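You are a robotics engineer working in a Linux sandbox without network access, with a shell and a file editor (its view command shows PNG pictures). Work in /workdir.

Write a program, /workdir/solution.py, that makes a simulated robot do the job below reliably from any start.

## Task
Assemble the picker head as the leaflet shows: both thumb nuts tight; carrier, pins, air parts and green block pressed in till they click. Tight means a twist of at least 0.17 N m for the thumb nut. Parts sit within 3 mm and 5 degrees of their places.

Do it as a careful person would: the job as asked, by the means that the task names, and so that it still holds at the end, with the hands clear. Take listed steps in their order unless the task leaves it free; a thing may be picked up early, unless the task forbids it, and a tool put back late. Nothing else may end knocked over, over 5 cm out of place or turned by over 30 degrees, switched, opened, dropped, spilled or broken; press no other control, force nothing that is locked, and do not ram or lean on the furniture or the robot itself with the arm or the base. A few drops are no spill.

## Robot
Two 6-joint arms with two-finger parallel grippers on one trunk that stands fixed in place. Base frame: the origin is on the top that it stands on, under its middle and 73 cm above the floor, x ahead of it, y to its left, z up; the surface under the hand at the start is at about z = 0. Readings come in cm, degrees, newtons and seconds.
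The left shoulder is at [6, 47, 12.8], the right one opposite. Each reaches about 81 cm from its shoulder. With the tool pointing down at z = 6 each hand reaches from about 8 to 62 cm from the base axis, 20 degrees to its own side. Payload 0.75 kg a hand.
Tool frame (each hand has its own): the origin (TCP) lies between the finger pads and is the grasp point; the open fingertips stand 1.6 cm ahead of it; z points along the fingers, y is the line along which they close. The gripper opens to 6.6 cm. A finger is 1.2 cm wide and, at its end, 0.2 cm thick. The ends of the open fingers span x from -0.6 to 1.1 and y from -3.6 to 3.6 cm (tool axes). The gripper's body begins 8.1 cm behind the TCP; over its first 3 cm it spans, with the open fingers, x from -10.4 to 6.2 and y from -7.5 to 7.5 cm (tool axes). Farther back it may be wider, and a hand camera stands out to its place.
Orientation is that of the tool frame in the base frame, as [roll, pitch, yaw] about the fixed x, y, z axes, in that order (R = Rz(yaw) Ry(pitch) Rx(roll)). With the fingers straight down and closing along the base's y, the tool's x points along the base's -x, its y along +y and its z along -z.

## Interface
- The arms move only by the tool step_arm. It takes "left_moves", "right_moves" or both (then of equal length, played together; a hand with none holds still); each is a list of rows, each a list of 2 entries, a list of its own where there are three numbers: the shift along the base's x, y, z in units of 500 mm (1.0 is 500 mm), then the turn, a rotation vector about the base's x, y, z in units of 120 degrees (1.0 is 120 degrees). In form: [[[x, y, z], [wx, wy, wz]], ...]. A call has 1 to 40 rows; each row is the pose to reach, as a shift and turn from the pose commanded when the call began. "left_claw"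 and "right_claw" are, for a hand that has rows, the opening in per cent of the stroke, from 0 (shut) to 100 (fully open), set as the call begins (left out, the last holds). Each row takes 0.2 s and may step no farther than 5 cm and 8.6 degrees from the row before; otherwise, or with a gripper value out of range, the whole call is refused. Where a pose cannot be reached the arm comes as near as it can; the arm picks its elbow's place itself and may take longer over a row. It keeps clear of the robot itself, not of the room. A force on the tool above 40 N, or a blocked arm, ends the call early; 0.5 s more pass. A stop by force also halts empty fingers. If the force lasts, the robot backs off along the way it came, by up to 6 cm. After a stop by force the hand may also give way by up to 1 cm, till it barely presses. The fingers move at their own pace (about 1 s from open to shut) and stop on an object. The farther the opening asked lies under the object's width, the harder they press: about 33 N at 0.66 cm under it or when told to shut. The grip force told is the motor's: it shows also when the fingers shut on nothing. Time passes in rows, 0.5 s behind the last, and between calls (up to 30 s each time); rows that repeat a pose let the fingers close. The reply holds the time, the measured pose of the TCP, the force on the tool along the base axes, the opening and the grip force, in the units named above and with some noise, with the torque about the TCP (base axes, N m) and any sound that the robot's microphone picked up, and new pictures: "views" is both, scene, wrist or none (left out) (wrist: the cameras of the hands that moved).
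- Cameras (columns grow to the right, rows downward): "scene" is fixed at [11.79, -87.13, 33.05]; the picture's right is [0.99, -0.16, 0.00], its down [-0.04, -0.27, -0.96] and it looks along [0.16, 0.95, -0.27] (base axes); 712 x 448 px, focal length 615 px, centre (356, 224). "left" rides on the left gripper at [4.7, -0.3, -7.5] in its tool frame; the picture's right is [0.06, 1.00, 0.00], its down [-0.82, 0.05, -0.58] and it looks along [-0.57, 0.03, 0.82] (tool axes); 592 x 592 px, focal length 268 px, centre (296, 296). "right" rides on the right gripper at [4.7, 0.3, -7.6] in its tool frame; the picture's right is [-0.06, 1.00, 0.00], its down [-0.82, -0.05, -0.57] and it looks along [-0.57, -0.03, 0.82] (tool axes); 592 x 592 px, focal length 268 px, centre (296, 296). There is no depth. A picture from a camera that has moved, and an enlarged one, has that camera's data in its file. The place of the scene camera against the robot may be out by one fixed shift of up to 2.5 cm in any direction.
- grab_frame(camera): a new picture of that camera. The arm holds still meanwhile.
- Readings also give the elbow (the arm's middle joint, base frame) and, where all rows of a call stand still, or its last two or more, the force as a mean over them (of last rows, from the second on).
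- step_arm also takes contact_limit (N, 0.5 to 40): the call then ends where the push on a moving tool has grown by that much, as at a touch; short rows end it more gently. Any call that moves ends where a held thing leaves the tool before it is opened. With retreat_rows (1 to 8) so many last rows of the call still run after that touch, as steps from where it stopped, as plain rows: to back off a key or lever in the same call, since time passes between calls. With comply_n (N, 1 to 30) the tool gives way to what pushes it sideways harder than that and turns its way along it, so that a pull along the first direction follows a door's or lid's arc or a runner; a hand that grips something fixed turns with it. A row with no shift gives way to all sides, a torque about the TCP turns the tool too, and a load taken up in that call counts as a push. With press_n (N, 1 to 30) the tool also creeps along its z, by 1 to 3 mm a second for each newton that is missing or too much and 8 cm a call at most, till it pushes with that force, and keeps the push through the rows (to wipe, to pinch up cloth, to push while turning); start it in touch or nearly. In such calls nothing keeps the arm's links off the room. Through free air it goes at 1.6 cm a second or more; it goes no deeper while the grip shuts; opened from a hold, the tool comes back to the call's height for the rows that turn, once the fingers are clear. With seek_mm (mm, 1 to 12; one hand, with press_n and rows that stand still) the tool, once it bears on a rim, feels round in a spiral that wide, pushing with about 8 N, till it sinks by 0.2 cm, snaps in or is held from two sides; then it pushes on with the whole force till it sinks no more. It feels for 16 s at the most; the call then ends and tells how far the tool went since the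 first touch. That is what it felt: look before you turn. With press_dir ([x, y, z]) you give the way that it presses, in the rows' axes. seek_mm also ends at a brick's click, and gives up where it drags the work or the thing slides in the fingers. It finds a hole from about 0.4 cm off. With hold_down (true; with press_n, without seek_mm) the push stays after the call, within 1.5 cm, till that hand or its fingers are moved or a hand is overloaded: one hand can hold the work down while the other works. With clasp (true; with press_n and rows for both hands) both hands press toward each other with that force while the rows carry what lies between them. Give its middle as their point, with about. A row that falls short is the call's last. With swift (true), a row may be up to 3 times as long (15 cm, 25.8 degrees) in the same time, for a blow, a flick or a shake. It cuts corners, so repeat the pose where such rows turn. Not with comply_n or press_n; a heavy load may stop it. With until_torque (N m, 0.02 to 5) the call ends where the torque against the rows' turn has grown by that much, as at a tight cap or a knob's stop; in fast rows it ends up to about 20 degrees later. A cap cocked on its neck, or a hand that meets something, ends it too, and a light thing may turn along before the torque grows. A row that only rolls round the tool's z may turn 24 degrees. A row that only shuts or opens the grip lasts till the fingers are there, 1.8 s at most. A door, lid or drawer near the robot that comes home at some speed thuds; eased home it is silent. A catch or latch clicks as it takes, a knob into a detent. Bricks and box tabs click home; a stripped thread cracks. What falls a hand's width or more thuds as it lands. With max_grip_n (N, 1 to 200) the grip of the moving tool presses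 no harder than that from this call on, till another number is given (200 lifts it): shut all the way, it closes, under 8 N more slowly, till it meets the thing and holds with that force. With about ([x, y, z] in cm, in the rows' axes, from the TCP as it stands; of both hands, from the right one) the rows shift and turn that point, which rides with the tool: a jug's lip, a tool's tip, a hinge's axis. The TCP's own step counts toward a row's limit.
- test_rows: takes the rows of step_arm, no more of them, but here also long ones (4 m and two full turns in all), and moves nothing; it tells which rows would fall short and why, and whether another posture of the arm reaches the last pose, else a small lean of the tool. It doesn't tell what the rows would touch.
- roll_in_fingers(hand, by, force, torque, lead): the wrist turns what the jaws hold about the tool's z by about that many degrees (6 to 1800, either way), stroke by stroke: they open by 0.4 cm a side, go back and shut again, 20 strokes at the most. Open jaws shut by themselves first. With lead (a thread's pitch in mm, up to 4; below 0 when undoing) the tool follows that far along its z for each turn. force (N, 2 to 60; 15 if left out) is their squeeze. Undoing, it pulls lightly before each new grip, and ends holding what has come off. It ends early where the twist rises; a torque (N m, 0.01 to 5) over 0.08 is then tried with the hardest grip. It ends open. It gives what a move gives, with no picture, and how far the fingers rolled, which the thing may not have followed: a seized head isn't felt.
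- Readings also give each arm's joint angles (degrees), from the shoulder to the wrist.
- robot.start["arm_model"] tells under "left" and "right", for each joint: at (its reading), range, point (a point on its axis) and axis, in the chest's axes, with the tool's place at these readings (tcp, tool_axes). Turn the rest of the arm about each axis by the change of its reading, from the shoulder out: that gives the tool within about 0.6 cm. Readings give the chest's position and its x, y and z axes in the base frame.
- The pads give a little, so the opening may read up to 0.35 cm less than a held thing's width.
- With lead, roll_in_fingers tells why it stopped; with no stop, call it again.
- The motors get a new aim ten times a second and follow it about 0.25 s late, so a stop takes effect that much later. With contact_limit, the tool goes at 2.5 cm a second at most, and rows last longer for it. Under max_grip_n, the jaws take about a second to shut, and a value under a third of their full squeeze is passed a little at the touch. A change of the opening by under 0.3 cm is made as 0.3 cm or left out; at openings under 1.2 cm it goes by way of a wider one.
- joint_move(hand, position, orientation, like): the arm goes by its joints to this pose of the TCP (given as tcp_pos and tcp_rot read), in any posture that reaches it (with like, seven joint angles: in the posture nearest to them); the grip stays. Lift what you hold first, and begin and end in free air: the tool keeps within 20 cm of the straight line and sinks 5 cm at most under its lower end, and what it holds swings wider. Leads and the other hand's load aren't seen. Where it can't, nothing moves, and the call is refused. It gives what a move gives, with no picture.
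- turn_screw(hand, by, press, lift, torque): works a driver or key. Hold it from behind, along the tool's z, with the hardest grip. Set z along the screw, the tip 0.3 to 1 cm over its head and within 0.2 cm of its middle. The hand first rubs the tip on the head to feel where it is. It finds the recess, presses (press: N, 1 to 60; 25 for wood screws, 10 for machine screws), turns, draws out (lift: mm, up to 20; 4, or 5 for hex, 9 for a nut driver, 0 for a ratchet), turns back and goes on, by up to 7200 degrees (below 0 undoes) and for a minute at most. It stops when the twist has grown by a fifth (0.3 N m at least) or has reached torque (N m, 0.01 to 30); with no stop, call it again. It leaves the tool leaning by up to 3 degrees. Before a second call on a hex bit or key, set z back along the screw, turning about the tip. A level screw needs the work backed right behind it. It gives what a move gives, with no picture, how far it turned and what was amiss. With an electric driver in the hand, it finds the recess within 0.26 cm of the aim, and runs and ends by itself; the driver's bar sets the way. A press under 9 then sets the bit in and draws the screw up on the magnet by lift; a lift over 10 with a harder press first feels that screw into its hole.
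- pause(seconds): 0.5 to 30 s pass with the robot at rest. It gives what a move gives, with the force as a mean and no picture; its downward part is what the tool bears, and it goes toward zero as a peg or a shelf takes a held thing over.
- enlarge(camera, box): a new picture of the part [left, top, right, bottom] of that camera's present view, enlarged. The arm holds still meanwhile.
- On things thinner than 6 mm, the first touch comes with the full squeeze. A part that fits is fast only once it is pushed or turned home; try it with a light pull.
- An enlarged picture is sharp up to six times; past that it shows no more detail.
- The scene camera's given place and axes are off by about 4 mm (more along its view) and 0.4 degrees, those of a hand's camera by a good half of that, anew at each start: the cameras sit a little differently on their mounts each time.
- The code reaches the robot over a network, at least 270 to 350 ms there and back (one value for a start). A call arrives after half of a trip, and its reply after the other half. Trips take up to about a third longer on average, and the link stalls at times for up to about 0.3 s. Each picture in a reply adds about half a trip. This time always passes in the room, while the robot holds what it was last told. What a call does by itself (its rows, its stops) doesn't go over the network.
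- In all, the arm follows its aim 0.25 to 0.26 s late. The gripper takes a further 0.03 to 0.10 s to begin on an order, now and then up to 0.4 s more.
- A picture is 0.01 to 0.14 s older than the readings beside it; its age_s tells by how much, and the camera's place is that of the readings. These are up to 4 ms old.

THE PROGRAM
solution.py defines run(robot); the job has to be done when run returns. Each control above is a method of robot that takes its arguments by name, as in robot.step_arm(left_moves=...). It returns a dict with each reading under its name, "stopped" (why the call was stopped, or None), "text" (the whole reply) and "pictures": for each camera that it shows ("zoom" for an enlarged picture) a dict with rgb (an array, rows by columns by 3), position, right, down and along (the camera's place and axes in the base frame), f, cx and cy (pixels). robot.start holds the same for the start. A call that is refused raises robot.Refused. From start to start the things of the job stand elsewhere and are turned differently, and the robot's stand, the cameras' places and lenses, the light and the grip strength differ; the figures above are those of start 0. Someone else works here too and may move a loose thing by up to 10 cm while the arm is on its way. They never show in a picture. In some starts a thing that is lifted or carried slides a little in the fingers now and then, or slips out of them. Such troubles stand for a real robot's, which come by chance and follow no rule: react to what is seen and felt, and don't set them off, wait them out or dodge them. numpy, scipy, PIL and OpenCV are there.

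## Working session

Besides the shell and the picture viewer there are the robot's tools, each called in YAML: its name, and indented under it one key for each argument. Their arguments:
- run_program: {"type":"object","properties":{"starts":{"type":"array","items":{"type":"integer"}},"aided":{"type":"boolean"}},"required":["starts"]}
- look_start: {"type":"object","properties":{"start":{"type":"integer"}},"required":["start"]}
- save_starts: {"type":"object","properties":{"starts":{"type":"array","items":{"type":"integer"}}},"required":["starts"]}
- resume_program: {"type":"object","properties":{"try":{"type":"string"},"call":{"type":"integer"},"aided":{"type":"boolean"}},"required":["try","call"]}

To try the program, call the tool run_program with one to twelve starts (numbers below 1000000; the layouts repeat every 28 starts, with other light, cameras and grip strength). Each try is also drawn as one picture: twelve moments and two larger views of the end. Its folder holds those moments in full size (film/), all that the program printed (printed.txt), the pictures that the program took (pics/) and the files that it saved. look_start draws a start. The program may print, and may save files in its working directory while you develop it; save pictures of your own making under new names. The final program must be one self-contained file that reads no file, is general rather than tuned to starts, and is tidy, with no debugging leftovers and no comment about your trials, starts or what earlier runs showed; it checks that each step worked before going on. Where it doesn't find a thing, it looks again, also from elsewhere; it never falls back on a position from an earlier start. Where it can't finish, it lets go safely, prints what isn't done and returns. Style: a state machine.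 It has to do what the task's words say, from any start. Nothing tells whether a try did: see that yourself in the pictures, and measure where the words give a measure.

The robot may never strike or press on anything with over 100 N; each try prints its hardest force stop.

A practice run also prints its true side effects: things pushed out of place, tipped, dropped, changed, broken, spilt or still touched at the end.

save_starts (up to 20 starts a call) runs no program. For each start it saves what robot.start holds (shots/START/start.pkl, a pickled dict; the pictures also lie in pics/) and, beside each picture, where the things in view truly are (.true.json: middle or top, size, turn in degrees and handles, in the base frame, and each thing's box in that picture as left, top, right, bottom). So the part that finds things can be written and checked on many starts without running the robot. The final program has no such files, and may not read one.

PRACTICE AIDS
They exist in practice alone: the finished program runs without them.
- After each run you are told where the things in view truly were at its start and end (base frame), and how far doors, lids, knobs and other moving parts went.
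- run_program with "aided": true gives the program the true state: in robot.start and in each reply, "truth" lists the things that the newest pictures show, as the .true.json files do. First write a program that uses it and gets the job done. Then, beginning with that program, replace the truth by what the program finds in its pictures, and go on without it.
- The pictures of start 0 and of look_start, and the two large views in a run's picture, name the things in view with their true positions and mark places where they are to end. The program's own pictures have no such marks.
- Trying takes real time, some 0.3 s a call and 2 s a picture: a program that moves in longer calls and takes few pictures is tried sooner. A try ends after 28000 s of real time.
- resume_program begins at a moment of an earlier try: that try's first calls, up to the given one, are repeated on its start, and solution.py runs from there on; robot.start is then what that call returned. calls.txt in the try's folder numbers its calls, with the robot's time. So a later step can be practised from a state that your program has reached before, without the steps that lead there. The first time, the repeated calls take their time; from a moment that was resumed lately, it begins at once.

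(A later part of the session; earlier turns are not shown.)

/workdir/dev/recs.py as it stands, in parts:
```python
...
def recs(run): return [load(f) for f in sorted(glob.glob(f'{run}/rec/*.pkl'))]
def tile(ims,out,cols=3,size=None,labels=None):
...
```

```bash
cd /workdir; cat src/b_vision.py; cat dev/tools.py dev/recs.py dev/base0.py
```

```text
# ----------------------------------------------------------------------------
# Vision: shapes are fitted to the edges in pictures.
# ----------------------------------------------------------------------------

class View:
    """A picture, the pose of its camera, and the solids (in the camera's frame) that ride in front of it."""

    def __init__(self, picture, t=None, blinds=()):
        self.rgb = np.ascontiguousarray(picture["rgb"][..., :3])
        self.f, self.centre = picture["f"], np.array([picture["cx"], picture["cy"]]) - 0.5
        self.size = np.array(self.rgb.shape[1::-1])
        self.pose = View.given_pose(picture) if t is None else t
        self.blinds = list(blinds)
        self.smooth = cv2.GaussianBlur(self.rgb.astype(np.float32), (0, 0), 0.7)
        self._responses = {}

    @staticmethod
    def given_pose(picture):
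        axes = np.array([picture["right"], picture["down"], picture["along"]], float).T
        return pose(picture["position"], Rotation.from_matrix(axes).as_matrix())

    def project(self, points):
        local = apply(inv(self.pose), points)
        return local[..., :2] / np.maximum(local[..., 2:], 0.5) * self.f + self.centre

    def rays(self, pixels):
        flat = (np.asarray(pixels, float) - self.centre) / self.f
        return unit(np.concatenate([flat, np.ones_like(flat[..., :1])], -1) @ self.pose[:3, :3].T)

    def on_level(self, pixels, z):
        rays, eye = self.rays(pixels), self.pose[:3, 3]
        return eye + rays * (z - eye[2]) / np.minimum(rays[..., 2:], -1e-3)

    def shows(self, points, blockers=(), border=3):
        """Which points lie in the picture with nothing known in front of them."""
        local = apply(inv(self.pose), points)
        pixels = self.project(points)
        seen = (local[:, 2] > 2) & ((pixels > border) & (pixels < self.size - 1 - border)).all(1)
        for solid in self.blinds:
            seen[seen] = ~solid.hides(local[seen], np.zeros(3), 0.06)
        for solid in blockers:
            seen[seen] = ~solid.hides(points[seen], self.pose[:3, 3], 0.05)
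        return seen

    def sample(self, pixels):
        pixels = np.asarray(pixels, np.float32)
        grid = pixels.reshape(len(pixels), -1, 2)
        values = cv2.remap(self.smooth, grid, None, cv2.INTER_LINEAR, borderMode=cv2.BORDER_REPLICATE)
        return values.reshape(pixels.shape[:-1] + (3,))

    def responses(self, shrink):
        """For eight directions, how near each pixel of the shrunken picture is to a sharp edge."""
        if shrink not in self._responses:
            small = cv2.resize(self.smooth, None, fx=1 / shrink, fy=1 / shrink, interpolation=cv2.INTER_AREA)
            level = cv2.GaussianBlur(small.mean(2), (0, 0), 1.5) + 25
            sharp = small - cv2.GaussianBlur(small, (0, 0), 2.0)
            gx, gy = cv2.Sobel(sharp, -1, 1, 0) / 8, cv2.Sobel(sharp, -1, 0, 1) / 8
            xx, xy, yy = [cv2.GaussianBlur(m.mean(2), (0, 0), 0.6) for m in (gx * gx, gx * gy, gy * gy)]
            power = np.hypot(xx - yy, 2 * xy) / level ** 2
            strength, heading = power / (power + 0.018 ** 2), np.arctan2(2 * xy, xx - yy)
            maps = []
            for k in range(8):
                response = strength * np.maximum(np.cos(heading - k * np.pi / 4), 0) ** 3
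                maps.append(cv2.GaussianBlur(cv2.dilate(response, np.ones((2, 2))), (0, 0), 0.9))
            self._responses[shrink] = np.array(maps, np.float32)
        return self._responses[shrink]


def outline_of(shape, t, view, blockers=(), most=400):
    """The shape's visible edge points at pose t: places, pixels, normals in the picture, weights."""
    eye = apply(inv(t), view.pose[:3, 3])
    edges = shape.edges
    sight = eye - edges[:, :3]
    front1, front2 = (sight * edges[:, 6:9]).sum(1) > 0, (sight * edges[:, 9:12]).sum(1) > 0
    edges = edges[(front1 != front2) | (front1 & (edges[:, 12] > 0))]
    pixels = view.project(apply(t, edges[:, :3]))
    edges = edges[((pixels > 0) & (pixels < view.size)).all(1)]
    if len(edges) > 1.5 * most:
        total = np.cumsum(edges[:, 13])
        edges = edges[np.unique(np.searchsorted(total, (np.arange(1.5 * most) + 0.5) * total[-1] / (1.5 * most + 1)))]
        edges[:, 13] = 1
    edges = edges[view.shows(apply(t, edges[:, :3]), blockers)]
    for solid in shape.solids:
        edges = edges[~solid.hides(edges[:, :3], eye, -0.03)]
    points = apply(t, edges[:, :3])
    pixels = view.project(points)
    along = view.project(points + 0.01 * edges[:, 3:6] @ t[:3, :3].T) - pixels
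    full = 0.01 * view.f / np.linalg.norm(points - view.pose[:3, 3], axis=1)
    weights = edges[:, 13] * np.minimum(np.linalg.norm(along, axis=1) / full, 1)
    return points, pixels, unit(along)[:, ::-1] * (1, -1), weights


def edge_marks(view, pixels, normals, reach, count=4):
    """Offsets and strengths (0 to 1) of the sharpest edges across each of the given points."""
    offsets = np.arange(-reach - 3, reach + 4)
    across = pixels[:, None] + normals[:, None] * offsets[:, None]
    along = (normals[:, ::-1] * (1, -1))[:, None]
    strip = sum(view.sample(across + k * along) for k in (-1.5, 0, 1.5)) / 3
    slope = np.linalg.norm(strip[:, 2:] - strip[:, :-2], axis=2) / 2
    level = strip[:, 3:-3].mean(2) + 25
    before, here, after = slope[:, 1:-3], slope[:, 2:-2], slope[:, 3:-1]
    wide = cv2.blur(slope, (13, 1))[:, 2:-2]
    contrast = np.maximum(here - 0.6 * wide, 0) / level
    strength = contrast ** 2 / (contrast ** 2 + 0.03 ** 2) * ((here >= before) & (here > after))
    places = offsets[3:-3] + 0.5 * (before - after) / np.minimum(before - 2 * here + after, -1e-6)
    best = np.argsort(-strength, 1)[:, :count]
    return np.take_along_axis(places, best, 1), np.take_along_axis(strength, best, 1)


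class Fit:
    """A fitted pose, its information matrix, and the share of the outline that met an edge."""

    def __init__(self, t, information, score, count):
        self.pose, self.information, self.score, self.count = t, information, score, count


def fit_shape(shape, t, views, covariance, blockers=(), blur=(4.0, 2.0, 1.2), prior=None, centre=None, most=400):
    """Fits the pose to the views' edges. blur: the slack (pixels) of each round; covariance: of the prior pose."""
    prior = t if prior is None else prior
    centre = prior[:3, 3] if centre is None else centre
    stiffness = np.linalg.inv(covariance)
    information, score, count = np.zeros((6, 6)), 0.0, 0.0
    for slack in blur:
        rows = []
        for view in views:
            points, pixels, normals, weights = outline_of(shape, t, view, blockers, most)
            if len(points) < 4:
                continue
            local = apply(inv(view.pose), points)
            gradient = np.c_[normals, -(normals * local[:, :2]).sum(1) / local[:, 2]] * view.f / local[:, 2:]
            gradient = gradient @ view.pose[:3, :3].T
            rows.append((np.c_[gradient, np.cross(points - centre, gradient)], weights,
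                         *edge_marks(view, pixels, normals, int(2.5 * slack + 2))))
        if not rows:
            return Fit(t, np.zeros((6, 6)), 0.0, 0.0)
        jacobian, weights, places, strengths = (np.concatenate(r) for r in zip(*rows))
        change = t @ inv(prior)
        drift = np.r_[apply(change, centre) - centre, rotvec(change)]
        step, count = np.zeros(6), weights.sum()
        trust = min(1.0, 60 / count)
        for width in slack * np.array([1.0, 1.0, 0.85, 0.85, 0.7, 0.7]):
            misses = places - (jacobian @ step)[:, None]
            likely = strengths * np.exp(-0.5 * (misses / width) ** 2)
            likely /= likely.sum(1, keepdims=True) + 0.15
            pull = weights * trust / width ** 2
            information = jacobian.T @ (jacobian * (pull * likely.sum(1))[:, None])
            step += np.linalg.solve(information + stiffness,
                                    jacobian.T @ (pull * (likely * misses).sum(1)) - stiffness @ (drift + step))
        misses = places - (jacobian @ step)[:, None]
        score = weights @ (strengths * np.exp(-0.5 * (misses / max(slack, 1.5)) ** 2)).max(1) / count
        t = twisted(t, step, centre)
    return Fit(t, information, score, count)


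def slide_scores(shape, t, view, reach, shrink, blockers=(), most=120):
    """How well the shape's outline matches when slid by up to reach shrunken pixels each way."""
    _, pixels, normals, weights = outline_of(shape, t, view, blockers, most)
    scores = np.zeros((2 * reach + 1, 2 * reach + 1), np.float32)
    key = (shrink, reach)
    if key not in view._responses:
        view._responses[key] = np.pad(view.responses(shrink), ((0, 0), (reach, reach + 2), (reach, reach + 2)),
                                      constant_values=0.15)
    maps = view._responses[key]
    cells = np.rint((pixels + 0.5) / shrink).astype(int)
    bins = np.rint(np.arctan2(normals[:, 1], normals[:, 0]) * 8 / np.pi).astype(int) % 8
    for (u, v), k, w in zip(cells, bins, weights.astype(np.float32)):
        scores += w * maps[k, v:v + 2 * reach + 1, u:u + 2 * reach + 1]
    return scores / (weights.sum() + 3)


def best_slide(scores, shrink, slack):
    """The best score and its slide in pixels; slides of slack pixels lose a tenth."""
    steps = (np.arange(len(scores)) - len(scores) // 2) * shrink
    scores = scores * (1 - 0.1 * (steps[:, None] ** 2 + steps ** 2) / slack ** 2)
    v, u = np.unravel_index(scores.argmax(), scores.shape)
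    return float(scores[v, u]), np.array([steps[u], steps[v]], float)

import sys,glob,os
sys.path.insert(0,'/workdir/dev')
for f in sorted(glob.glob('/workdir/src/[a-z]_*.py')): exec(compile(open(f).read(),f,'exec'))
from recs import *
import json
np.set_printoptions(precision=3,suppress=True,linewidth=170)
def cam(f):
    c=json.load(open(f.replace('.png','.json'))); c['rgb']=cv2.imread(f)[...,::-1].copy(); return c
def draw(view,items,scale=1,blockers=(),gamma=0.7,crop=None):
    im=(255*(view.rgb/255.)**gamma).astype(np.uint8)
    if scale!=1: im=cv2.resize(im,None,fx=scale,fy=scale,interpolation=cv2.INTER_CUBIC)
    cols=[(255,0,255),(0,255,255),(255,255,0),(255,60,60)]
    for k,(sh,t) in enumerate(items):
        _,px,_,_=outline_of(sh,t,view,blockers,1500)
        for u,v in (px+0.5)*scale-0.5:
            im[min(int(round(v)),im.shape[0]-1),min(int(round(u)),im.shape[1]-1)]=cols[k%4]
            if scale>1 or 1: cv2.circle(im,(int(round(u*8)),int(round(v*8))),5,cols[k%4],-1,cv2.LINE_8,3)
    return im
import pickle,glob,cv2,numpy as np,sys
def load(f):
    d=pickle.load(open(f,'rb')); d['rgb']=cv2.imdecode(d['png'],1)[...,::-1].copy(); d['file']=f; return d
def recs(run): return [load(f) for f in sorted(glob.glob(f'{run}/rec/*.pkl'))]
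def tile(ims,out,cols=3,size=None,labels=None):
    if size: ims=[cv2.resize(i,(int(i.shape[1]*size/i.shape[0]),size),interpolation=cv2.INTER_AREA) for i in ims]
    h=max(i.shape[0] for i in ims);w=max(i.shape[1] for i in ims)
    W=np.zeros((h*((len(ims)+cols-1)//cols),w*cols,3),np.uint8)
    for k,i in enumerate(ims):
        i=i.copy()
        if labels: cv2.putText(i,str(labels[k]),(3,14),0,0.45,(255,0,255),1,cv2.LINE_AA)
        W[h*(k//cols):h*(k//cols)+i.shape[0],w*(k%cols):w*(k%cols)+i.shape[1]]=i
    cv2.imwrite(out,W[...,::-1])
import numpy as np, time, pickle, os
from scipy.spatial.transform import Rotation as Rot
np.set_printoptions(precision=2,suppress=True,linewidth=160)
def rpy(a): return Rot.from_euler('xyz',a,degrees=True).as_matrix()
def rv(v): return Rot.from_rotvec(v,degrees=True).as_matrix()
def logR(R): return Rot.from_matrix(R).as_rotvec(degrees=True)
DOWN=np.diag([-1.,1,-1])
def down(yaw=0,pitch=0): return rv([0,0,yaw])@rv([0,pitch,0])@DOWN
class B:
    def __init__(s,robot):
        s.r=robot; s.last=dict(robot.start); s.n=0
    def call(s,name,**k):
        r=getattr(s.r,name)(**k)
        s.last.update(r); return r
    def pose(s,h): return np.array(s.last[h+'_tcp_pos'],float),rpy(s.last[h+'_tcp_rot'])
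    def rows(s,d,w,step=3.,ang=7.,hold=1):
        n=int(max(1,np.ceil(np.linalg.norm(d)/step),np.ceil(np.linalg.norm(w)/ang)))
        return [[list(d*min(i,n)/n/50),list(w*min(i,n)/n/120)] for i in range(1,n+1+hold)]
    def go(s,h,p,R,it=1,**k):
        for i in range(it):
            p0,R0=s.pose(h)
            r=s.call('step_arm',**{h+'_moves':s.rows(np.array(p)-p0,logR(R@R0.T))},**k)
            p0,R0=s.pose(h)
            print(h,'err',p0-np.array(p),logR(R0@R.T),'F',r[h+'_wrist_force'],r['stopped'],r['clock'])
        return r
    def zoom(s,cam,u,v,half,asp=1.):
        return s.call('enlarge',camera=cam,box=[int(u-half*asp),int(v-half),int(u+half*asp),int(v+half)])
def proj(c,P):
    d=np.array(P,float)-np.array(c['position'])
    z=d@np.array(c['along'])
    return np.array([c['cx']+c['f']*(d@np.array(c['right']))/z,c['cy']+c['f']*(d@np.array(c['down']))/z])
import cv2
def Rz(a): return rv([0,0,a])
def Ry(a): return rv([0,a,0])
SH={'left':np.array([6,47,12.8]),'right':np.array([6,-47,12.8])}
SG={'left':-1,'right':1}
L1=np.hypot(5.95,30);A1=np.degrees(np.arctan2(5.95,30));L2=30.;L3=19.98
def ik(h,p,R):
    w=np.array(p)-L3*R[:,2]-SH[h]
    a1=np.degrees(np.arctan2(w[1],w[0])); r=np.hypot(w[0],w[1]); d=np.hypot(r,w[2])
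    c=(d*d-L1*L1-L2*L2)/(2*L1*L2)
    if abs(c)>0.97: return None
    e=np.arccos(c); a2=np.degrees(np.arctan2(r,w[2])-np.arctan2(L2*np.sin(e),L1+L2*c))-A1; a3=np.degrees(e)+A1
    M=(Rz(a1)@Ry(a2+a3)).T@R
    a5=np.degrees(np.arccos(M[2,2])); a4=np.degrees(np.arctan2(M[1,2],M[0,2])); a6=np.degrees(np.arctan2(M[2,1],-M[2,0]))
    if abs(a4)>100: a4=(a4+360)%360-180; a5=-a5; a6=(a6+360)%360-180
    if a5<-100 or a5>122 or abs(a4)>150 or abs(a6)>165 or a2>68 or a2<-100 or a3>175: return None
    return np.array([a1,a2,a3,a4,a5,a6])
CAMP=np.array([4.7,0,-7.6]); CAMA=np.array([-.574,0,.818])
def aim(P,dist,R): return np.array(P,float)-R@(CAMP+dist*CAMA)
def rec(b,r,tag=''):
    os.makedirs('rec',exist_ok=True)
    for k,c in r['pictures'].items():
        d={a:v for a,v in c.items() if a!='rgb'}
        d['png']=cv2.imencode('.png',c['rgb'][...,::-1])[1]; d['cam']=k; d['tag']=tag
        d['read']={a:v for a,v in b.last.items() if a not in('pictures','arm_model')}
        pickle.dump(d,open(f'rec/{b.n:03d}.pkl','wb')); b.n+=1
def fk(h,a):
    R=Rz(a[0])@Ry(a[1]); p=SH[h]+R@[5.95,0,30]; R=R@Ry(a[2]); p=p+R@[0,0,30]
    R=R@Rz(a[3])@Ry(a[4])@Rz(a[5]); return p+R@[0,0,L3],R
def joints(b,h):
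    q=b.last[h+'_joint angles']; s=SG[h]
    return np.array([s*q[0],q[1],q[3],s*q[4],q[5],s*q[6]])
def jgo(b,h,p,R,zmin=13,**k):
    a0=joints(b,h); a1=ik(h,p,R); p0,R0=b.pose(h)
    n=2
    while True:
        path=[fk(h,a0+(a1-a0)*i/n) for i in range(n+1)]
        if all(np.linalg.norm(u[0]-v[0])<4 and np.linalg.norm(logR(u[1]@v[1].T))<7.5 for u,v in zip(path,path[1:])): break
        n+=1
    path=path[1:]+path[-1:]
    while path:
        p0,R0=b.pose(h)
        rows=[[list((pp-p0)/50),list(logR(RR@R0.T)/120)] for pp,RR in path[:40]]; path=path[40:]
        r=b.call('step_arm',**{h+'_moves':rows},**({} if path else k))
    p0,R0=b.pose(h)
    if np.linalg.norm(p0-p)>2: print('FAR',p,p0,r['text'])
    return r
```

```bash
cd /workdir; cat dev/ba.py dev/geo2.py dev/geo3.py; cat dev/kin3.py | head -120; cat solution.py | tail -50
```

```text
from tools import *
class Fixed(Shape):
    counts=None
    def __init__(s,step): super().__init__(step); s.k=0; s.rows=[]
    def line(s,a,b,n1,n2,crease=1,weight=1.0):
        if len(Fixed.counts)<=s.k: Fixed.counts.append(max(1,round(norm(b-a)/s.step)))
        count=Fixed.counts[s.k]; s.k+=1
        points=a+np.outer((np.arange(count)+0.5)/count,b-a)
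        weight*=min(1.0,norm(b-a)/count/s.step)
        s.edges=np.vstack([s.edges,np.c_[points,np.tile(np.r_[unit(b-a),n1,n2,crease,weight],(count,1))]])
def adjust(make,P,groups,free,rounds=(2.0,1.5,1.2,1.2),sig=0.3,pcov=spread(1,3),most=1200):
    """groups: list of [pose of shape, views, blockers]"""
    from scipy.spatial import cKDTree
    P=dict(P)
    for slack in rounds:
        Fixed.counts=[]; sh=make(P,Fixed)
        D=np.stack([(make({**P,k:P[k]+1e-3},Fixed).edges[:,:3]-sh.edges[:,:3])/1e-3 for k in free],-1)
        tree=cKDTree(sh.edges[:,:3])
        n=len(free); H=np.eye(n)/sig**2; g=np.zeros(n); sc=[]
        for G in groups:
            f=fit_shape(sh,G[0],G[1],pcov,G[2],blur=(slack,slack),most=most); G[0]=t=f.pose; sc.append(f.score)
            A=np.zeros((6+n,6+n)); b=np.zeros(6+n); A[:6,:6]=np.linalg.inv(pcov)
            for v in G[1]:
                pts,px,nr,w=outline_of(sh,t,v,G[2],most)
                if len(pts)<4: continue
                idx=tree.query(apply(inv(t),pts))[1]
                loc=apply(inv(v.pose),pts)
                gr=(np.c_[nr,-(nr*loc[:,:2]).sum(1)/loc[:,2]]*v.f/loc[:,2:])@v.pose[:3,:3].T
                J=np.c_[gr,np.cross(pts-t[:3,3],gr),np.einsum('ni,nik->nk',gr@t[:3,:3],D[idx])]
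                pl,st=edge_marks(v,px,nr,int(2.5*slack+2))
                L=st*np.exp(-0.5*(pl/slack)**2); L/=L.sum(1,keepdims=True)+0.15
                A+=J.T@(J*(w*L.sum(1))[:,None]); b+=J.T@(w*(L*pl).sum(1))
            K=A[6:,:6]@np.linalg.inv(A[:6,:6]); H+=A[6:,6:]-K@A[:6,6:]; g+=b[6:]-K@b[:6]
        d=np.linalg.solve(H,g)
        for k,x in zip(free,d): P[k]+=x
        print('round',slack,'score %.3f'%np.mean(sc),'max step %.3f'%abs(d).max())
    sd=np.sqrt(np.diag(np.linalg.inv(H)))
    print(', '.join('%s=%.3f(%.3f)'%(k,P[k],s) for k,s in zip(free,sd)))
    return P
MOUNT={'left':None,'right':None}
def toolpose(rd,h): return pose(rd[h+'_tcp_pos'],Rotation.from_euler('xyz',rd[h+'_tcp_rot'],degrees=True).as_matrix())
def rough_fingers(op):
    h=op/2; out=[]
    for s in (1,-1):
        out.append(Solid.around([(x,s*(h+y),z) for z,xs,ys in ((1.75,(-.5,1.0),(-.15,.35)),(-4.3,(-2.9,2.8),(0.0,2.5)),(-8.1,(-2.2,2.2),(0,2.5))) for x in xs for y in ys]))
    return out
def handviews(run):
    """groups of views that share a pose"""
    G=[]
    for r in recs(run):
        if r['cam']=='scene' or r['tag'] in('side','scene'): continue
        v=View(r); rd=r['read']
        h=min(('left','right'),key=lambda h:norm(np.array(rd[h+'_tcp_pos'])-v.pose[:3,3]))
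        t=toolpose(rd,h); m=inv(v.pose)@t
        v.blinds=[s.moved(m) for s in rough_fingers(rd[h+'_opening'])]
        if r['cam']=='zoom': G[-1]['views'].append(v)
        else: G.append(dict(h=h,tool=t,views=[v],read=rd,tag=r['tag'],given=v.pose.copy(),file=r['file']))
    return G
def localize(sh,B,G):
    v=G['views'][0]; t=G['tool']; best=None
    for roll in (-6,-3,0,3,6):
        v.pose=twisted(G['given'],np.r_[0,0,0,G['given'][:3,2]*np.radians(roll)],t[:3,3])
        s,d=best_slide(slide_scores(sh,B,v,22,2,most=250),2,60)
        if best is None or s>best[0]: best=(s,d,v.pose)
    s,d,T=best
    T=T@pose(r=rot([d[1]/v.f,-d[0]/v.f,0])*1.0)
    v.pose=T
    f=fit_shape(sh,B,[v],spread(1.5,4),blur=(8,6,4,3,2,1.5,1.2),centre=t[:3,3])
    T=B@inv(f.pose)@T
    for u in G['views']: u.pose=T
    G['cam']=T;G['score']=f.score;G['info']=f.information;G['count']=f.count
    return f
from ba import *
P0=dict(fx=11,fy=20,fz=2.4,fc=0.6,fox=0.0,sy=4.5,sr=0.3,sz=10.2,rx=-3.6,ry=7.8,ro=1.3,ri=0.9,hr=0.55,
 prx=2.7,pry=8.2,prsx=3.4,prsy=2.8,ptx=2.7,pty=-8.2,ptsx=3.0,ptsy=1.35,
 mx=-3.7,my=0.,msx=27.4,msy=62,gsx=26.6,gsy=61.2,mc=0.6,mz=0.8,
 kx=-1.9,ky=-21.7,ksx=4.0,ksy=13.3,kz=2.0,k1=-16.6,k2=-21.1,kr=0.55,k3=-26.2,k3x=3.1,k3y=1.45,
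 nx=6.0,ny=-21.5,nsx=2.8,nsy=12.2,nz=2.2,ix=5.1,iy=21.5,ex=-3.3,pr=0.42,pz=2.4,psx=5.2,psy=11.6,kx1=-1.9)
def bench(p,S=Shape):
    s=S(0.25); g=type('o',(),p)
    s.block(g.fx,g.fy,g.mz,g.fz,g.fc,at=(g.fox,0))
    for k in (1,-1):
        s.lathe([(g.fz,g.sr),(g.sz-0.25,g.sr),(g.sz,g.sr-0.09)],at=(0,k*g.sy),creases=[2],sides=16)
        for r in (g.ro,g.ri,g.hr): s.mark(circle(r),g.fz,(g.rx,k*g.ry))
    s.mark(oblong(g.prsx,g.prsy,0.25),g.fz,(g.prx,g.pry)); s.mark(oblong(g.ptsx,g.ptsy,0.2),g.fz,(g.ptx,g.pty))
    s.block(g.msx,g.msy,0,g.mz,g.mc,at=(g.mx,g.my)); s.mark(oblong(g.gsx,g.gsy,0.3),g.mz,(g.mx,g.my))
    s.block(g.ksx,g.ksy,g.mz,g.kz,0.2,at=(g.kx,g.ky))
    for y in (g.k1,g.k2): s.mark(circle(g.kr),g.kz,(g.kx1,y))
    s.mark(oblong(g.k3x,g.k3y,0.2),g.kz,(g.kx1,g.k3))
    s.block(g.nsx,g.nsy,g.mz,g.nz,0.2,at=(g.nx,g.ny))
    for x in (g.ix,g.ex):
        s.block(g.psx,g.psy,1.6,g.pz,0.3,at=(x,g.iy))
        for k in (1,-1): s.mark(circle(g.pr),g.pz,(x,g.iy+k*4.5))
    return s
if __name__=='__main__':
    sh=bench(P0); groups=[]
    for run,XY in (('runs/007_start13',(42.5,-6)),('runs/007_start2',(37.5,-1)),('runs/007_start1',(32.5,9)),('runs/005_start8',(32.5,9))):
        B=pose([*XY,0]); G=[g for g in handviews(run) if g['tag']!='small']
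        for g in G: localize(sh,B,g)
        print(run,np.round([g['score'] for g in G],2))
        groups+=[[B,g['views'],()] for g in G if g['score']>0.45]
        if '13' in run: tile([draw(g['views'][0],[(sh,B)]) for g in G[::9]],'pics/a.png',3)
    free=[k for k in P0 if k not in('sy','fz')]
    P=adjust(bench,P0,groups[::2],free,rounds=(3,2,2,1.5,1.5,1.2,1.0))
    pickle.dump(P,open('dev/benchP.pkl','wb'))
from geo2 import *
P=pickle.load(open('dev/benchP.pkl','rb'))
P.update(mz=0.8,pz=2.4,fz=2.6,kz=2.1,nz=2.15,sz=10.1,iy=21.5,ny=-21.5,ky=-21.5,mx=-3.5,my=0,ix=5.3,ex=-3.1,nx=6.0,kx=-2,kx1=-2,msy=62,msx=27,gsx=26.2,gsy=61.2)
sh=bench(P); groups=[]
for run,XY in (('runs/007_start13',(42.5,-6)),('runs/007_start2',(37.5,-1)),('runs/007_start1',(32.5,9)),('runs/005_start8',(32.5,9))):
    B=pose([*XY,0]); G=[g for g in handviews(run) if g['tag']!='small' and len(g['views'])>1]
    for g in G: localize(sh,B,g)
    groups+=[[B,g['views'],()] for g in G if g['score']>0.55]
D='runs/004_start1/pics/'
V=[View(cam(D+n+'.png')) for n in ('009_zoom','010_zoom','011_zoom','012_zoom','013_zoom')]
groups.append([fit_shape(sh,pose([33.2,9.65,0.2]),V,spread(1,1),blur=(8,5,3,2,1.2)).pose,V,()])
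G=handviews('runs/006_start7')
for g in G:
    localize(sh,pose([32.5,4,0]),g); groups.append([pose([32.5,4,0]),g['views'],()])
free=[k for k in P0 if k not in('iy','ny','mz')]
P=adjust(bench,P,groups,free,rounds=(3,3,2,2,2,1.5,1.5,1.5,1.2,1.2,1.0))
pickle.dump(P,open('dev/benchP2.pkl','wb'))
sh=bench(P)
g=groups[-1]; g2=groups[-4]
tile([draw(v,[(sh,g[0])],gamma=0.6) for v in (g[1][3],g[1][4],g[1][5],g[1][2],g[1][1],g[1][7])],'pics/a.png',3)
from kin2 import *
def feats(g,kinds):
    h=g['h']; a=joints(g['read'],h); t,O,A=chain(h,a)
    t=g['tool']
    J=np.r_[np.cross(A,t[:3,3]-O).T,A.T]
    cols=[];sd=[];nm=[]
    def add(c,s,n): cols.append(c);sd.append(s);nm.append(n)
    for k in range(6): add(J[:,k]*np.radians(1),2,f'o{k}')
    R=t[:3,:3]
    if 'mount' in kinds:
        for k in range(3): add(np.r_[R[:,k],0,0,0],0.4,f'mt{k}')
        for k in range(3): add(np.r_[0,0,0,R[:,k]]*np.radians(1),1,f'mr{k}')
    if 'grav' in kinds:
        masses=[((O[1]+O[2])/2,0.8,1),((O[2]+O[4])/2,0.75,2),(O[4]+R@[0,0,4],0.15,4),(t[:3,3]+R@[-1.5,0,-10.5],0.55,5)]
        for k in (1,2,3,4,5):
            tau=sum(A[k]@np.cross(c-O[k],[0,0,-m*9.81/100]) for c,m,j in masses if j>=k)
            add(J[:,k]*np.radians(1)*tau,1,f'g{k}')
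            if 'lash' in kinds: add(J[:,k]*np.radians(1)*np.tanh(tau/0.05),0.5,f'l{k}')
    if 'base' in kinds:
        for k in range(3): add(np.r_[np.eye(3)[k],0,0,0],0.5,f'bt{k}')
        for k in range(2): add(np.r_[np.cross(np.eye(3)[k],t[:3,3]-O[0]),np.eye(3)[k]]*np.radians(1),0.5,f'br{k}')
    if 'scale' in kinds:
        for k in range(6): add(J[:,k]*np.radians(1)*np.radians(a[k]),0.5,f's{k}')
    if 'len' in kinds:
        add(np.r_[unit(O[2]-O[1]),0,0,0],0.3,'L1');add(np.r_[unit(O[4]-O[2]),0,0,0],0.3,'L2')
    if 'fric' in kinds:
        F=np.r_[g['read'][h+'_wrist_force'],np.array(g['read'][h+'_wrist_torque'])*100]/100
        for k in range(6): add(J[:,k]*np.radians(1)*(J[:,k]@F),0.3,f'f{k}')
    return np.array(cols).T,np.array(sd),nm
def run(kinds,verbose=False):
  for run in out:
    for h in ('left','right'):
        G=[g for g in out[run] if g['h']==h and g['tag']!='small' and g['score']>0.65]
        if len(G)<10: continue
        X=[];E=[];W=[]
        for g in G:
            true=g['cam']@inv(g['given'])@g['tool']
            E.append(twist_between(g['tool'],true)); x,sd,nm=feats(g,kinds); X.append(x)
            W.append(np.linalg.inv(np.linalg.inv(g['info']+1e-3*np.eye(6))+spread(0.03,0.08)))
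        H=np.diag(1/sd**2)+sum(x.T@w@x for x,w in zip(X,W)); b=sum(x.T@w@e for x,w,e in zip(X,W,E))
        th=np.linalg.solve(H,b)
        res=[]
        for x,w,e in zip(X,W,E):
            res.append(e-x@np.linalg.solve(H-x.T@w@x,b-x.T@w@e))
        res=np.array(res); res[:,3:]=np.degrees(res[:,3:])
        print(run[5:],h,len(G),'LOO rms',np.sqrt((res**2).mean(0)),'med',np.median(abs(res),0))
        if verbose: print('    ',' '.join('%s=%.2f'%(n,v) for n,v in zip(nm,th)))
if __name__=='__main__':
  for kinds in (['mount'],['mount','base'],['mount','grav'],['mount','grav','base'],['mount','grav','base','lash'],['mount','grav','base','scale','len'],['mount','grav','base','fric']):
    print(kinds); run(kinds,len(kinds)>=3)
    if abs(a4)>100: a4=(a4+360)%360-180; a5=-a5; a6=(a6+360)%360-180
    if a5<-100 or a5>122 or abs(a4)>150 or abs(a6)>165 or a2>68 or a2<-100 or a3>175: return None
    return np.array([a1,a2,a3,a4,a5,a6])
CAMP=np.array([4.7,0,-7.6]); CAMA=np.array([-.574,0,.818])
def aim(P,dist,R): return np.array(P,float)-R@(CAMP+dist*CAMA)
def rec(b,r,tag=''):
    os.makedirs('rec',exist_ok=True)
    for k,c in r['pictures'].items():
        d={a:v for a,v in c.items() if a!='rgb'}
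        d['png']=cv2.imencode('.png',c['rgb'][...,::-1])[1]; d['cam']=k; d['tag']=tag
        d['read']={a:v for a,v in b.last.items() if a not in('pictures','arm_model')}
        pickle.dump(d,open(f'rec/{b.n:03d}.pkl','wb')); b.n+=1
def fk(h,a):
    R=Rz(a[0])@Ry(a[1]); p=SH[h]+R@[5.95,0,30]; R=R@Ry(a[2]); p=p+R@[0,0,30]
    R=R@Rz(a[3])@Ry(a[4])@Rz(a[5]); return p+R@[0,0,L3],R
def joints(b,h):
    q=b.last[h+'_joint angles']; s=SG[h]
    return np.array([s*q[0],q[1],q[3],s*q[4],q[5],s*q[6]])
def jgo(b,h,p,R,zmin=13,**k):
    a0=joints(b,h); a1=ik(h,p,R); p0,R0=b.pose(h)
    n=2
    while True:
        path=[fk(h,a0+(a1-a0)*i/n) for i in range(n+1)]
        if all(np.linalg.norm(u[0]-v[0])<4 and np.linalg.norm(logR(u[1]@v[1].T))<7.5 for u,v in zip(path,path[1:])): break
        n+=1
    path=path[1:]+path[-1:]
    while path:
        p0,R0=b.pose(h)
        rows=[[list((pp-p0)/50),list(logR(RR@R0.T)/120)] for pp,RR in path[:40]]; path=path[40:]
        r=b.call('step_arm',**{h+'_moves':rows},**({} if path else k))
    p0,R0=b.pose(h)
    if np.linalg.norm(p0-p)>2: print('FAR',p,p0,r['text'])
    return r
def run(robot):
    b=B(robot)
    b.go('left',[22,36,25],down())
    b.go('right',[22,-36,25],down())
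    r=b.call('grab_frame',camera='scene'); c=r['pictures']['scene']; C=np.array(c['position'])
    h='right'; P=np.array([22,8,22.])
    v=(P-np.array([0,6,0])-C); v/=np.linalg.norm(v)
    z=np.array([0.1,1,0]); z-=v*(z@v); z/=np.linalg.norm(z)
    for x in (v,np.cross(v,z)):
        R=np.c_[x,np.cross(z,x),z]
        if ik(h,P,R) is None: print('noik'); continue
        jgo(b,h,P,R)
        b.go(h,P,R)
        for cl in (100,0):
            b.call('step_arm',**{h+'_moves':[[[0,0,0],[0,0,0]]]*5,h+'_claw':cl})
            u,w=proj(c,P-z*7); rec(b,b.zoom('scene',u,w,115,1.59),'side')
            u,w=proj(c,P-z*3); rec(b,b.zoom('scene',u,w,50,1.59),'side')
```

View /workdir/start0/pics/000_scene.png

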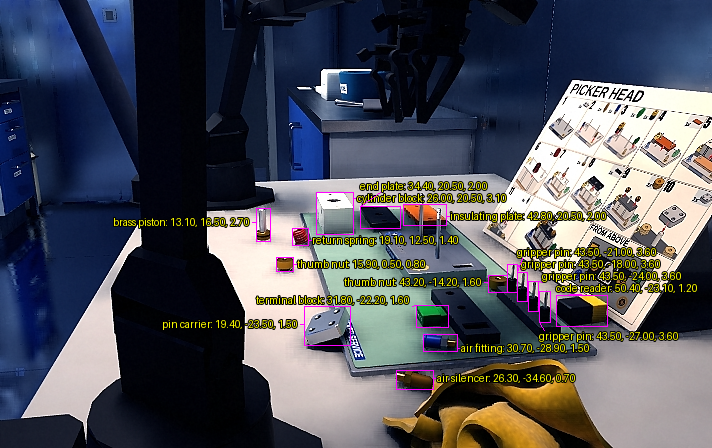

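```bash
cd /workdir; cat > t.py <<'E'
import sys; sys.path.insert(0,'dev')
from tools import *
for run in ('005_start8','005_start1'):
    R=[r for r in recs('runs/'+run) if r['cam']=='zoom']
    print(run,[(i,r['tag']) for i,r in enumerate(R)])
    ims=[(255*(r['rgb']/255.)**0.7).astype(np.uint8) for r in R]
    tile(ims,f'pics/parts_{run}.png',8,size=240,labels=[f"{i} {r['tag']}" for i,r in enumerate(R)])
E
python t.py; cat shots/8/pics/000_scene.true.json | head -50
```

```text
005_start8 [(0, 'code reader'), (1, 'code reader'), (2, 'thumb nut'), (3, 'thumb nut'), (4, 'thumb nut'), (5, 'thumb nut'), (6, 'pin carrier'), (7, 'pin carrier'), (8, 'gripper pin'), (9, 'gripper pin'), (10, 'air fitting'), (11, 'air fitting'), (12, 'air silencer'), (13, 'terminal block'), (14, 'terminal block'), (15, 'insulating plate'), (16, 'insulating plate'), (17, 'cylinder block'), (18, 'cylinder block'), (19, 'return spring'), (20, 'return spring'), (21, 'brass piston'), (22, 'end plate'), (23, 'end plate')]
005_start1 [(0, 'return spring'), (1, 'return spring'), (2, 'code reader'), (3, 'code reader'), (4, 'thumb nut'), (5, 'thumb nut'), (6, 'pin carrier'), (7, 'pin carrier'), (8, 'gripper pin'), (9, 'gripper pin'), (10, 'air fitting'), (11, 'air fitting'), (12, 'air silencer'), (13, 'air silencer'), (14, 'terminal block'), (15, 'terminal block'), (16, 'insulating plate'), (17, 'insulating plate'), (18, 'cylinder block'), (19, 'cylinder block'), (20, 'brass piston'), (21, 'brass piston'), (22, 'end plate'), (23, 'end plate'), (24, 'thumb nut')]
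{"time_s": 0.0, "things": [{"name": "insulating plate", "centre": [37.8, 30.5, 2.0], "size": [11.6, 5.2, 0.8], "yaw": -90.0, "tilt": 0, "foot_top_z": [1.6, 2.4], "box": [212, 175, 266, 219]}, {"name": "cylinder block", "centre": [21.0, 30.5, 3.1], "size": [11.6, 5.2, 4.6], "yaw": -90.0, "tilt": 0, "foot_top_z": [0.8, 5.4], "box": [238, 239, 300, 286]}, {"name": "return spring", "centre": [13.4, 12.2, 1.1], "size": [2.3, 2.3, 2.2], "yaw": 93.0, "tilt": 90, "foot_top_z": [-0.5, 2.7], "box": [354, 248, 368, 261]}, {"name": "brass piston", "centre": [9.0, 27.1, 1.0], "size": [2.4, 2.4, 5.4], "yaw": 90.0, "tilt": 99, "foot_top_z": [-1.1, 3.0], "box": [299, 292, 318, 316]}, {"name": "end plate", "centre": [29.4, 30.5, 2.0], "size": [11.6, 5.2, 0.8], "yaw": -90.0, "tilt": 0, "foot_top_z": [1.6, 2.4], "box": [225, 208, 282, 252]}, {"name": "code reader", "centre": [34.8, -9.3, 3.4], "size": [2.4, 3.0, 5.2], "yaw": -59.0, "tilt": 0, "foot_top_z": [0.8, 6.0], "box": [391, 115, 409, 138]}, {"name": "thumb nut", "centre": [17.1, 3.9, 1.6], "size": [2.5, 2.5, 1.6], "yaw": -161.0, "tilt": 0, "foot_top_z": [0.8, 2.4], "box": [380, 217, 392, 228]}, {"name": "thumb nut", "centre": [25.7, -17.1, 1.6], "size": [2.5, 2.5, 1.6], "yaw": -9.0, "tilt": 0, "foot_top_z": [0.8, 2.4], "box": [443, 141, 455, 153]}, {"name": "pin carrier", "centre": [14.6, -10.8, 1.5], "size": [4.4, 4.4, 2.3], "yaw": 98.0, "tilt": 37, "foot_top_z": [-0.7, 3.8], "box": [438, 190, 462, 216]}, {"name": "gripper pin", "centre": [38.5, -8.0, 3.6], "size": [1.1, 1.1, 4.5], "yaw": -90.0, "tilt": 0, "foot_top_z": [1.3, 5.8], "box": [385, 111, 390, 120]}, {"name": "gripper pin", "centre": [38.5, -11.0, 3.6], "size": [1.1, 1.1, 4.5], "yaw": -90.0, "tilt": 0, "foot_top_z": [1.3, 5.8], "box": [396, 105, 401, 114]}, {"name": "gripper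 pin", "centre": [38.5, -14.0, 3.6], "size": [1.1, 1.1, 4.5], "yaw": -90.0, "tilt": 0, "foot_top_z": [1.3, 5.8], "box": [407, 100, 413, 109]}, {"name": "gripper pin", "centre": [38.5, -17.0, 3.6], "size": [1.1, 1.1, 4.5], "yaw": -90.0, "tilt": 0, "foot_top_z": [1.3, 5.8], "box": [419, 94, 424, 103]}, {"name": "air fitting", "centre": [24.7, -6.9, 1.5], "size": [1.6, 1.4, 3.5], "yaw": 28.0, "tilt": 90, "foot_top_z": [0.8, 2.2], "box": [406, 164, 418, 178]}, {"name": "air silencer", "centre": [30.7, -24.1, 0.7], "size": [1.6, 1.4, 3.6], "yaw": 77.0, "tilt": 92, "foot_top_z": [-0.1, 1.5], "box": [459, 110, 467, 126]}, {"name": "terminal block", "centre": [43.5, -20.7, 1.2], "size": [1.5, 3.0, 3.1], "yaw": 29.0, "tilt": 90, "foot_top_z": [-0.1, 2.4], "box": [417, 71, 432, 86]}]}
```

View /workdir/pics/parts_005_start8.png

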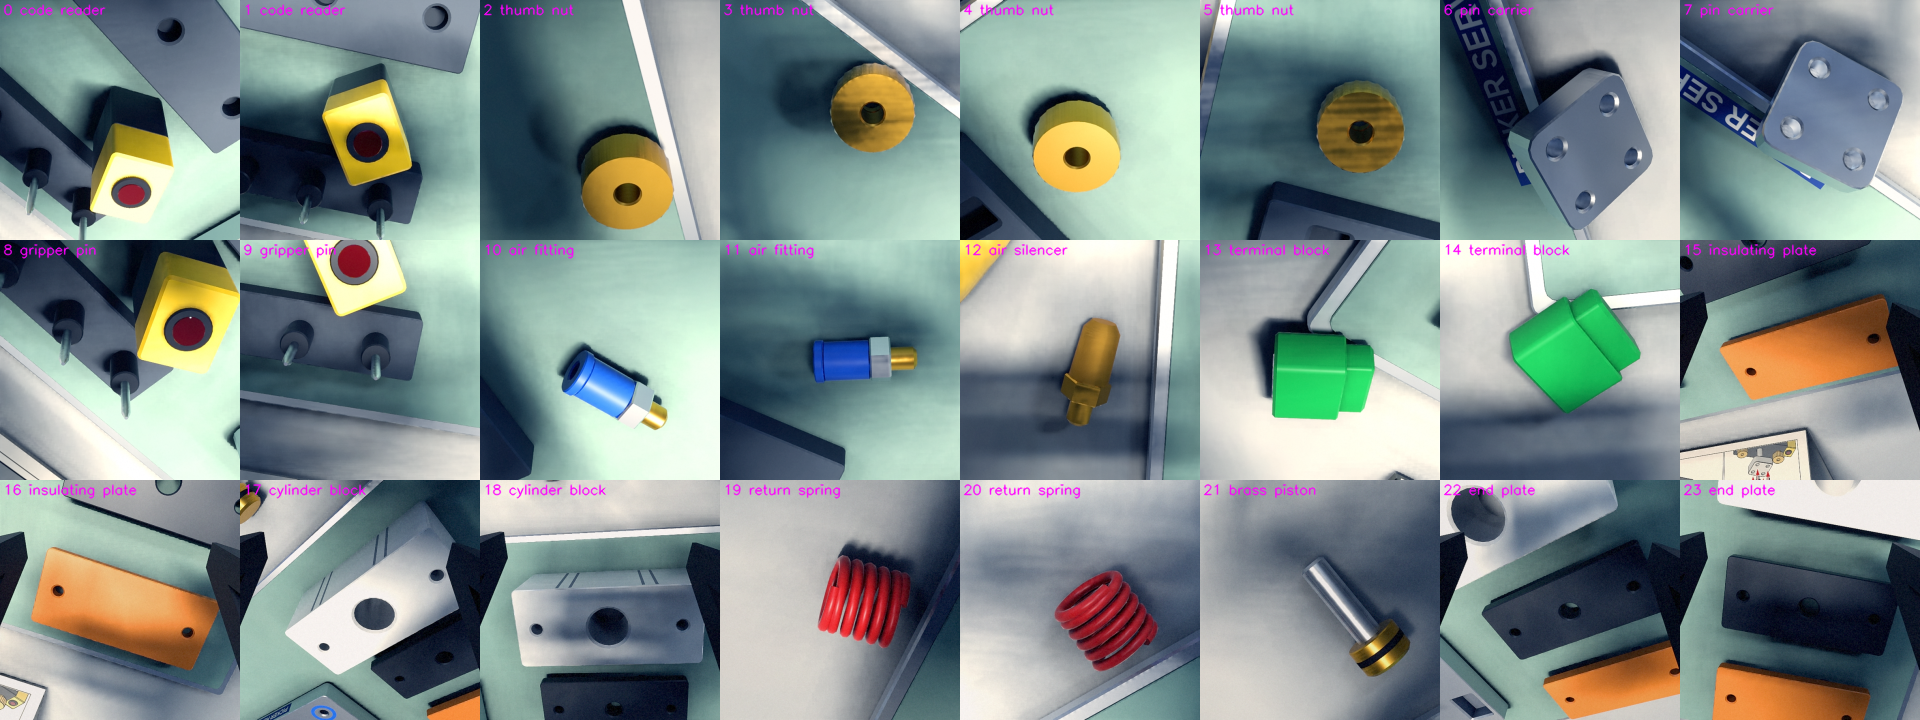

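View /workdir/pics/parts_005_start1.png

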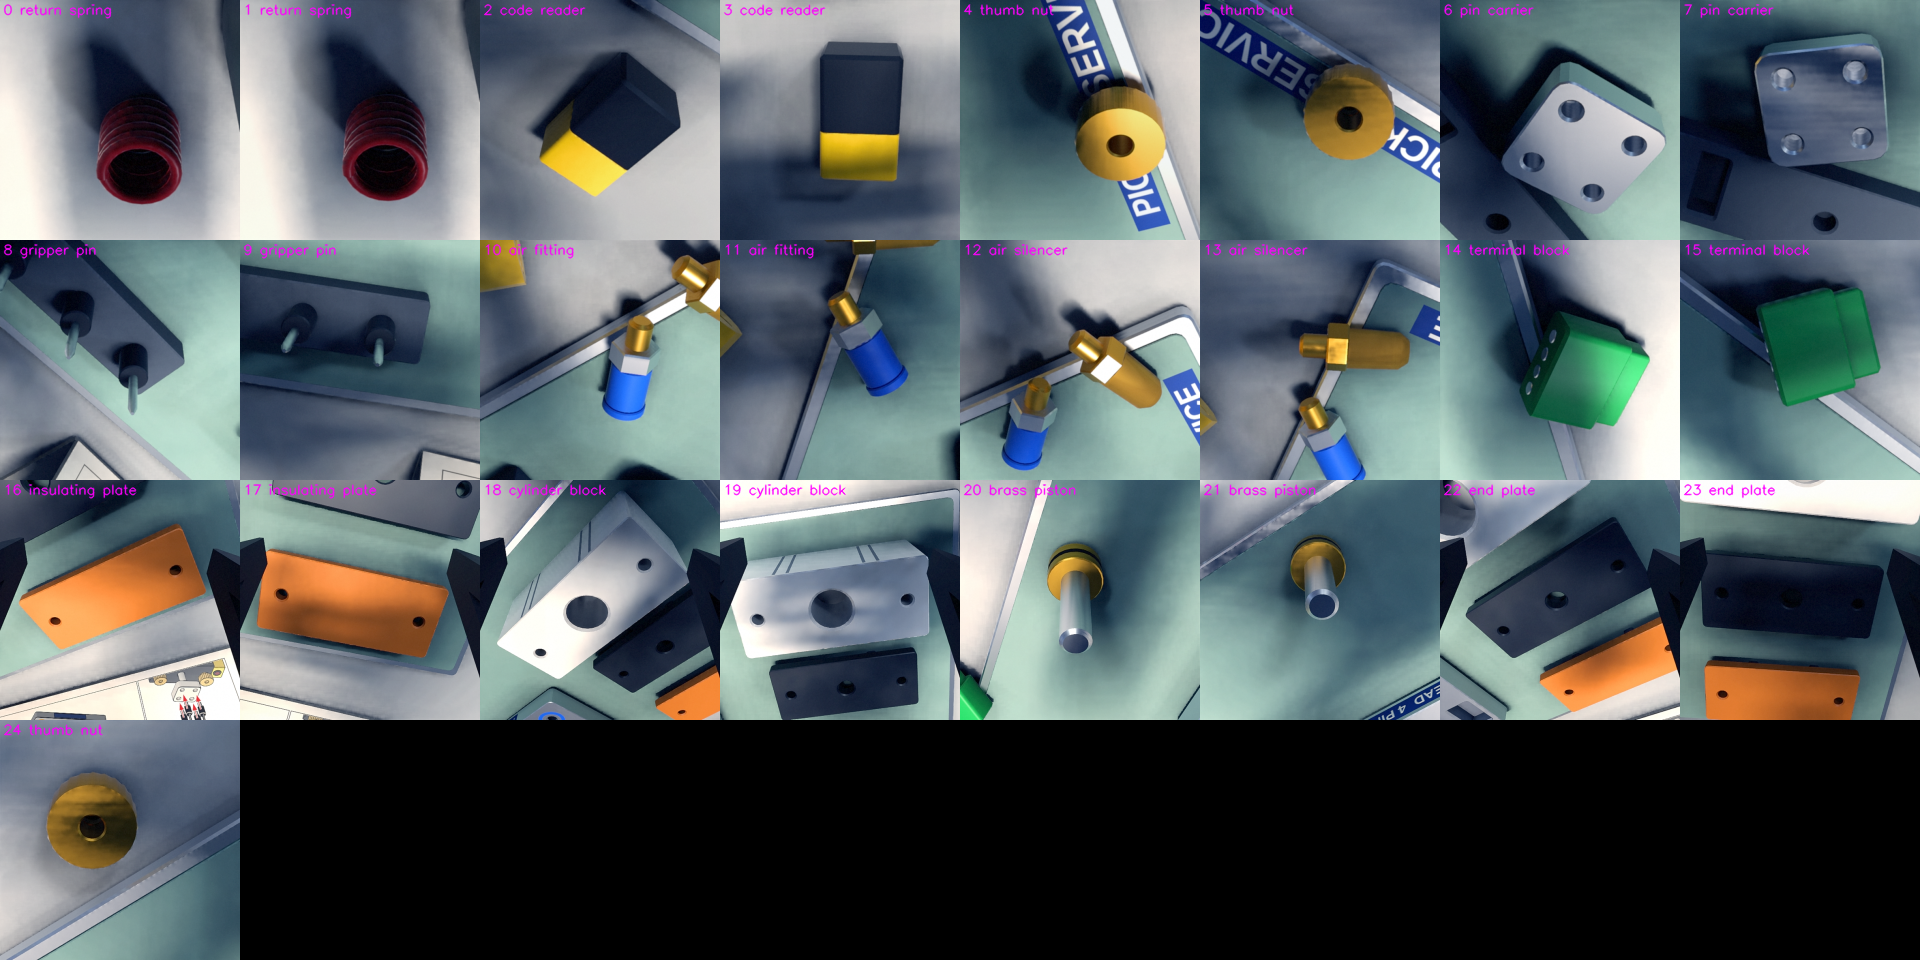

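```bash
cd /workdir; cat > t.py <<'E'
import sys; sys.path.insert(0,'dev')
from tools import *
A=[r for r in recs('runs/005_start8') if r['cam']=='zoom'];Bq=[r for r in recs('runs/005_start1') if r['cam']=='zoom']
def c(r,x,y,h): 
    im=(255*(r['rgb']/255.)**0.7).astype(np.uint8); x=int(x*592/240);y=int(y*592/240);h=int(h*592/240)
    x=min(max(x,h),592-h);y=min(max(y,h),592-h)
    return cv2.resize(im[y-h:y+h,x-h:x+h],(480,480),interpolation=cv2.INTER_CUBIC)
tile([c(A[11],145,120,70),c(A[10],135,150,70),c(A[12],130,130,70),c(Bq[13],150,110,70),c(A[13],120,135,70),c(Bq[14],145,130,80),c(A[19],145,120,70),c(A[21],160,135,80),c(Bq[3],140,110,85),c(Bq[2],130,125,85),c(Bq[8],100,110,85),c(A[6],140,150,90)],'pics/a.png',4)
E
python t.py
```

```text
(no output)
```

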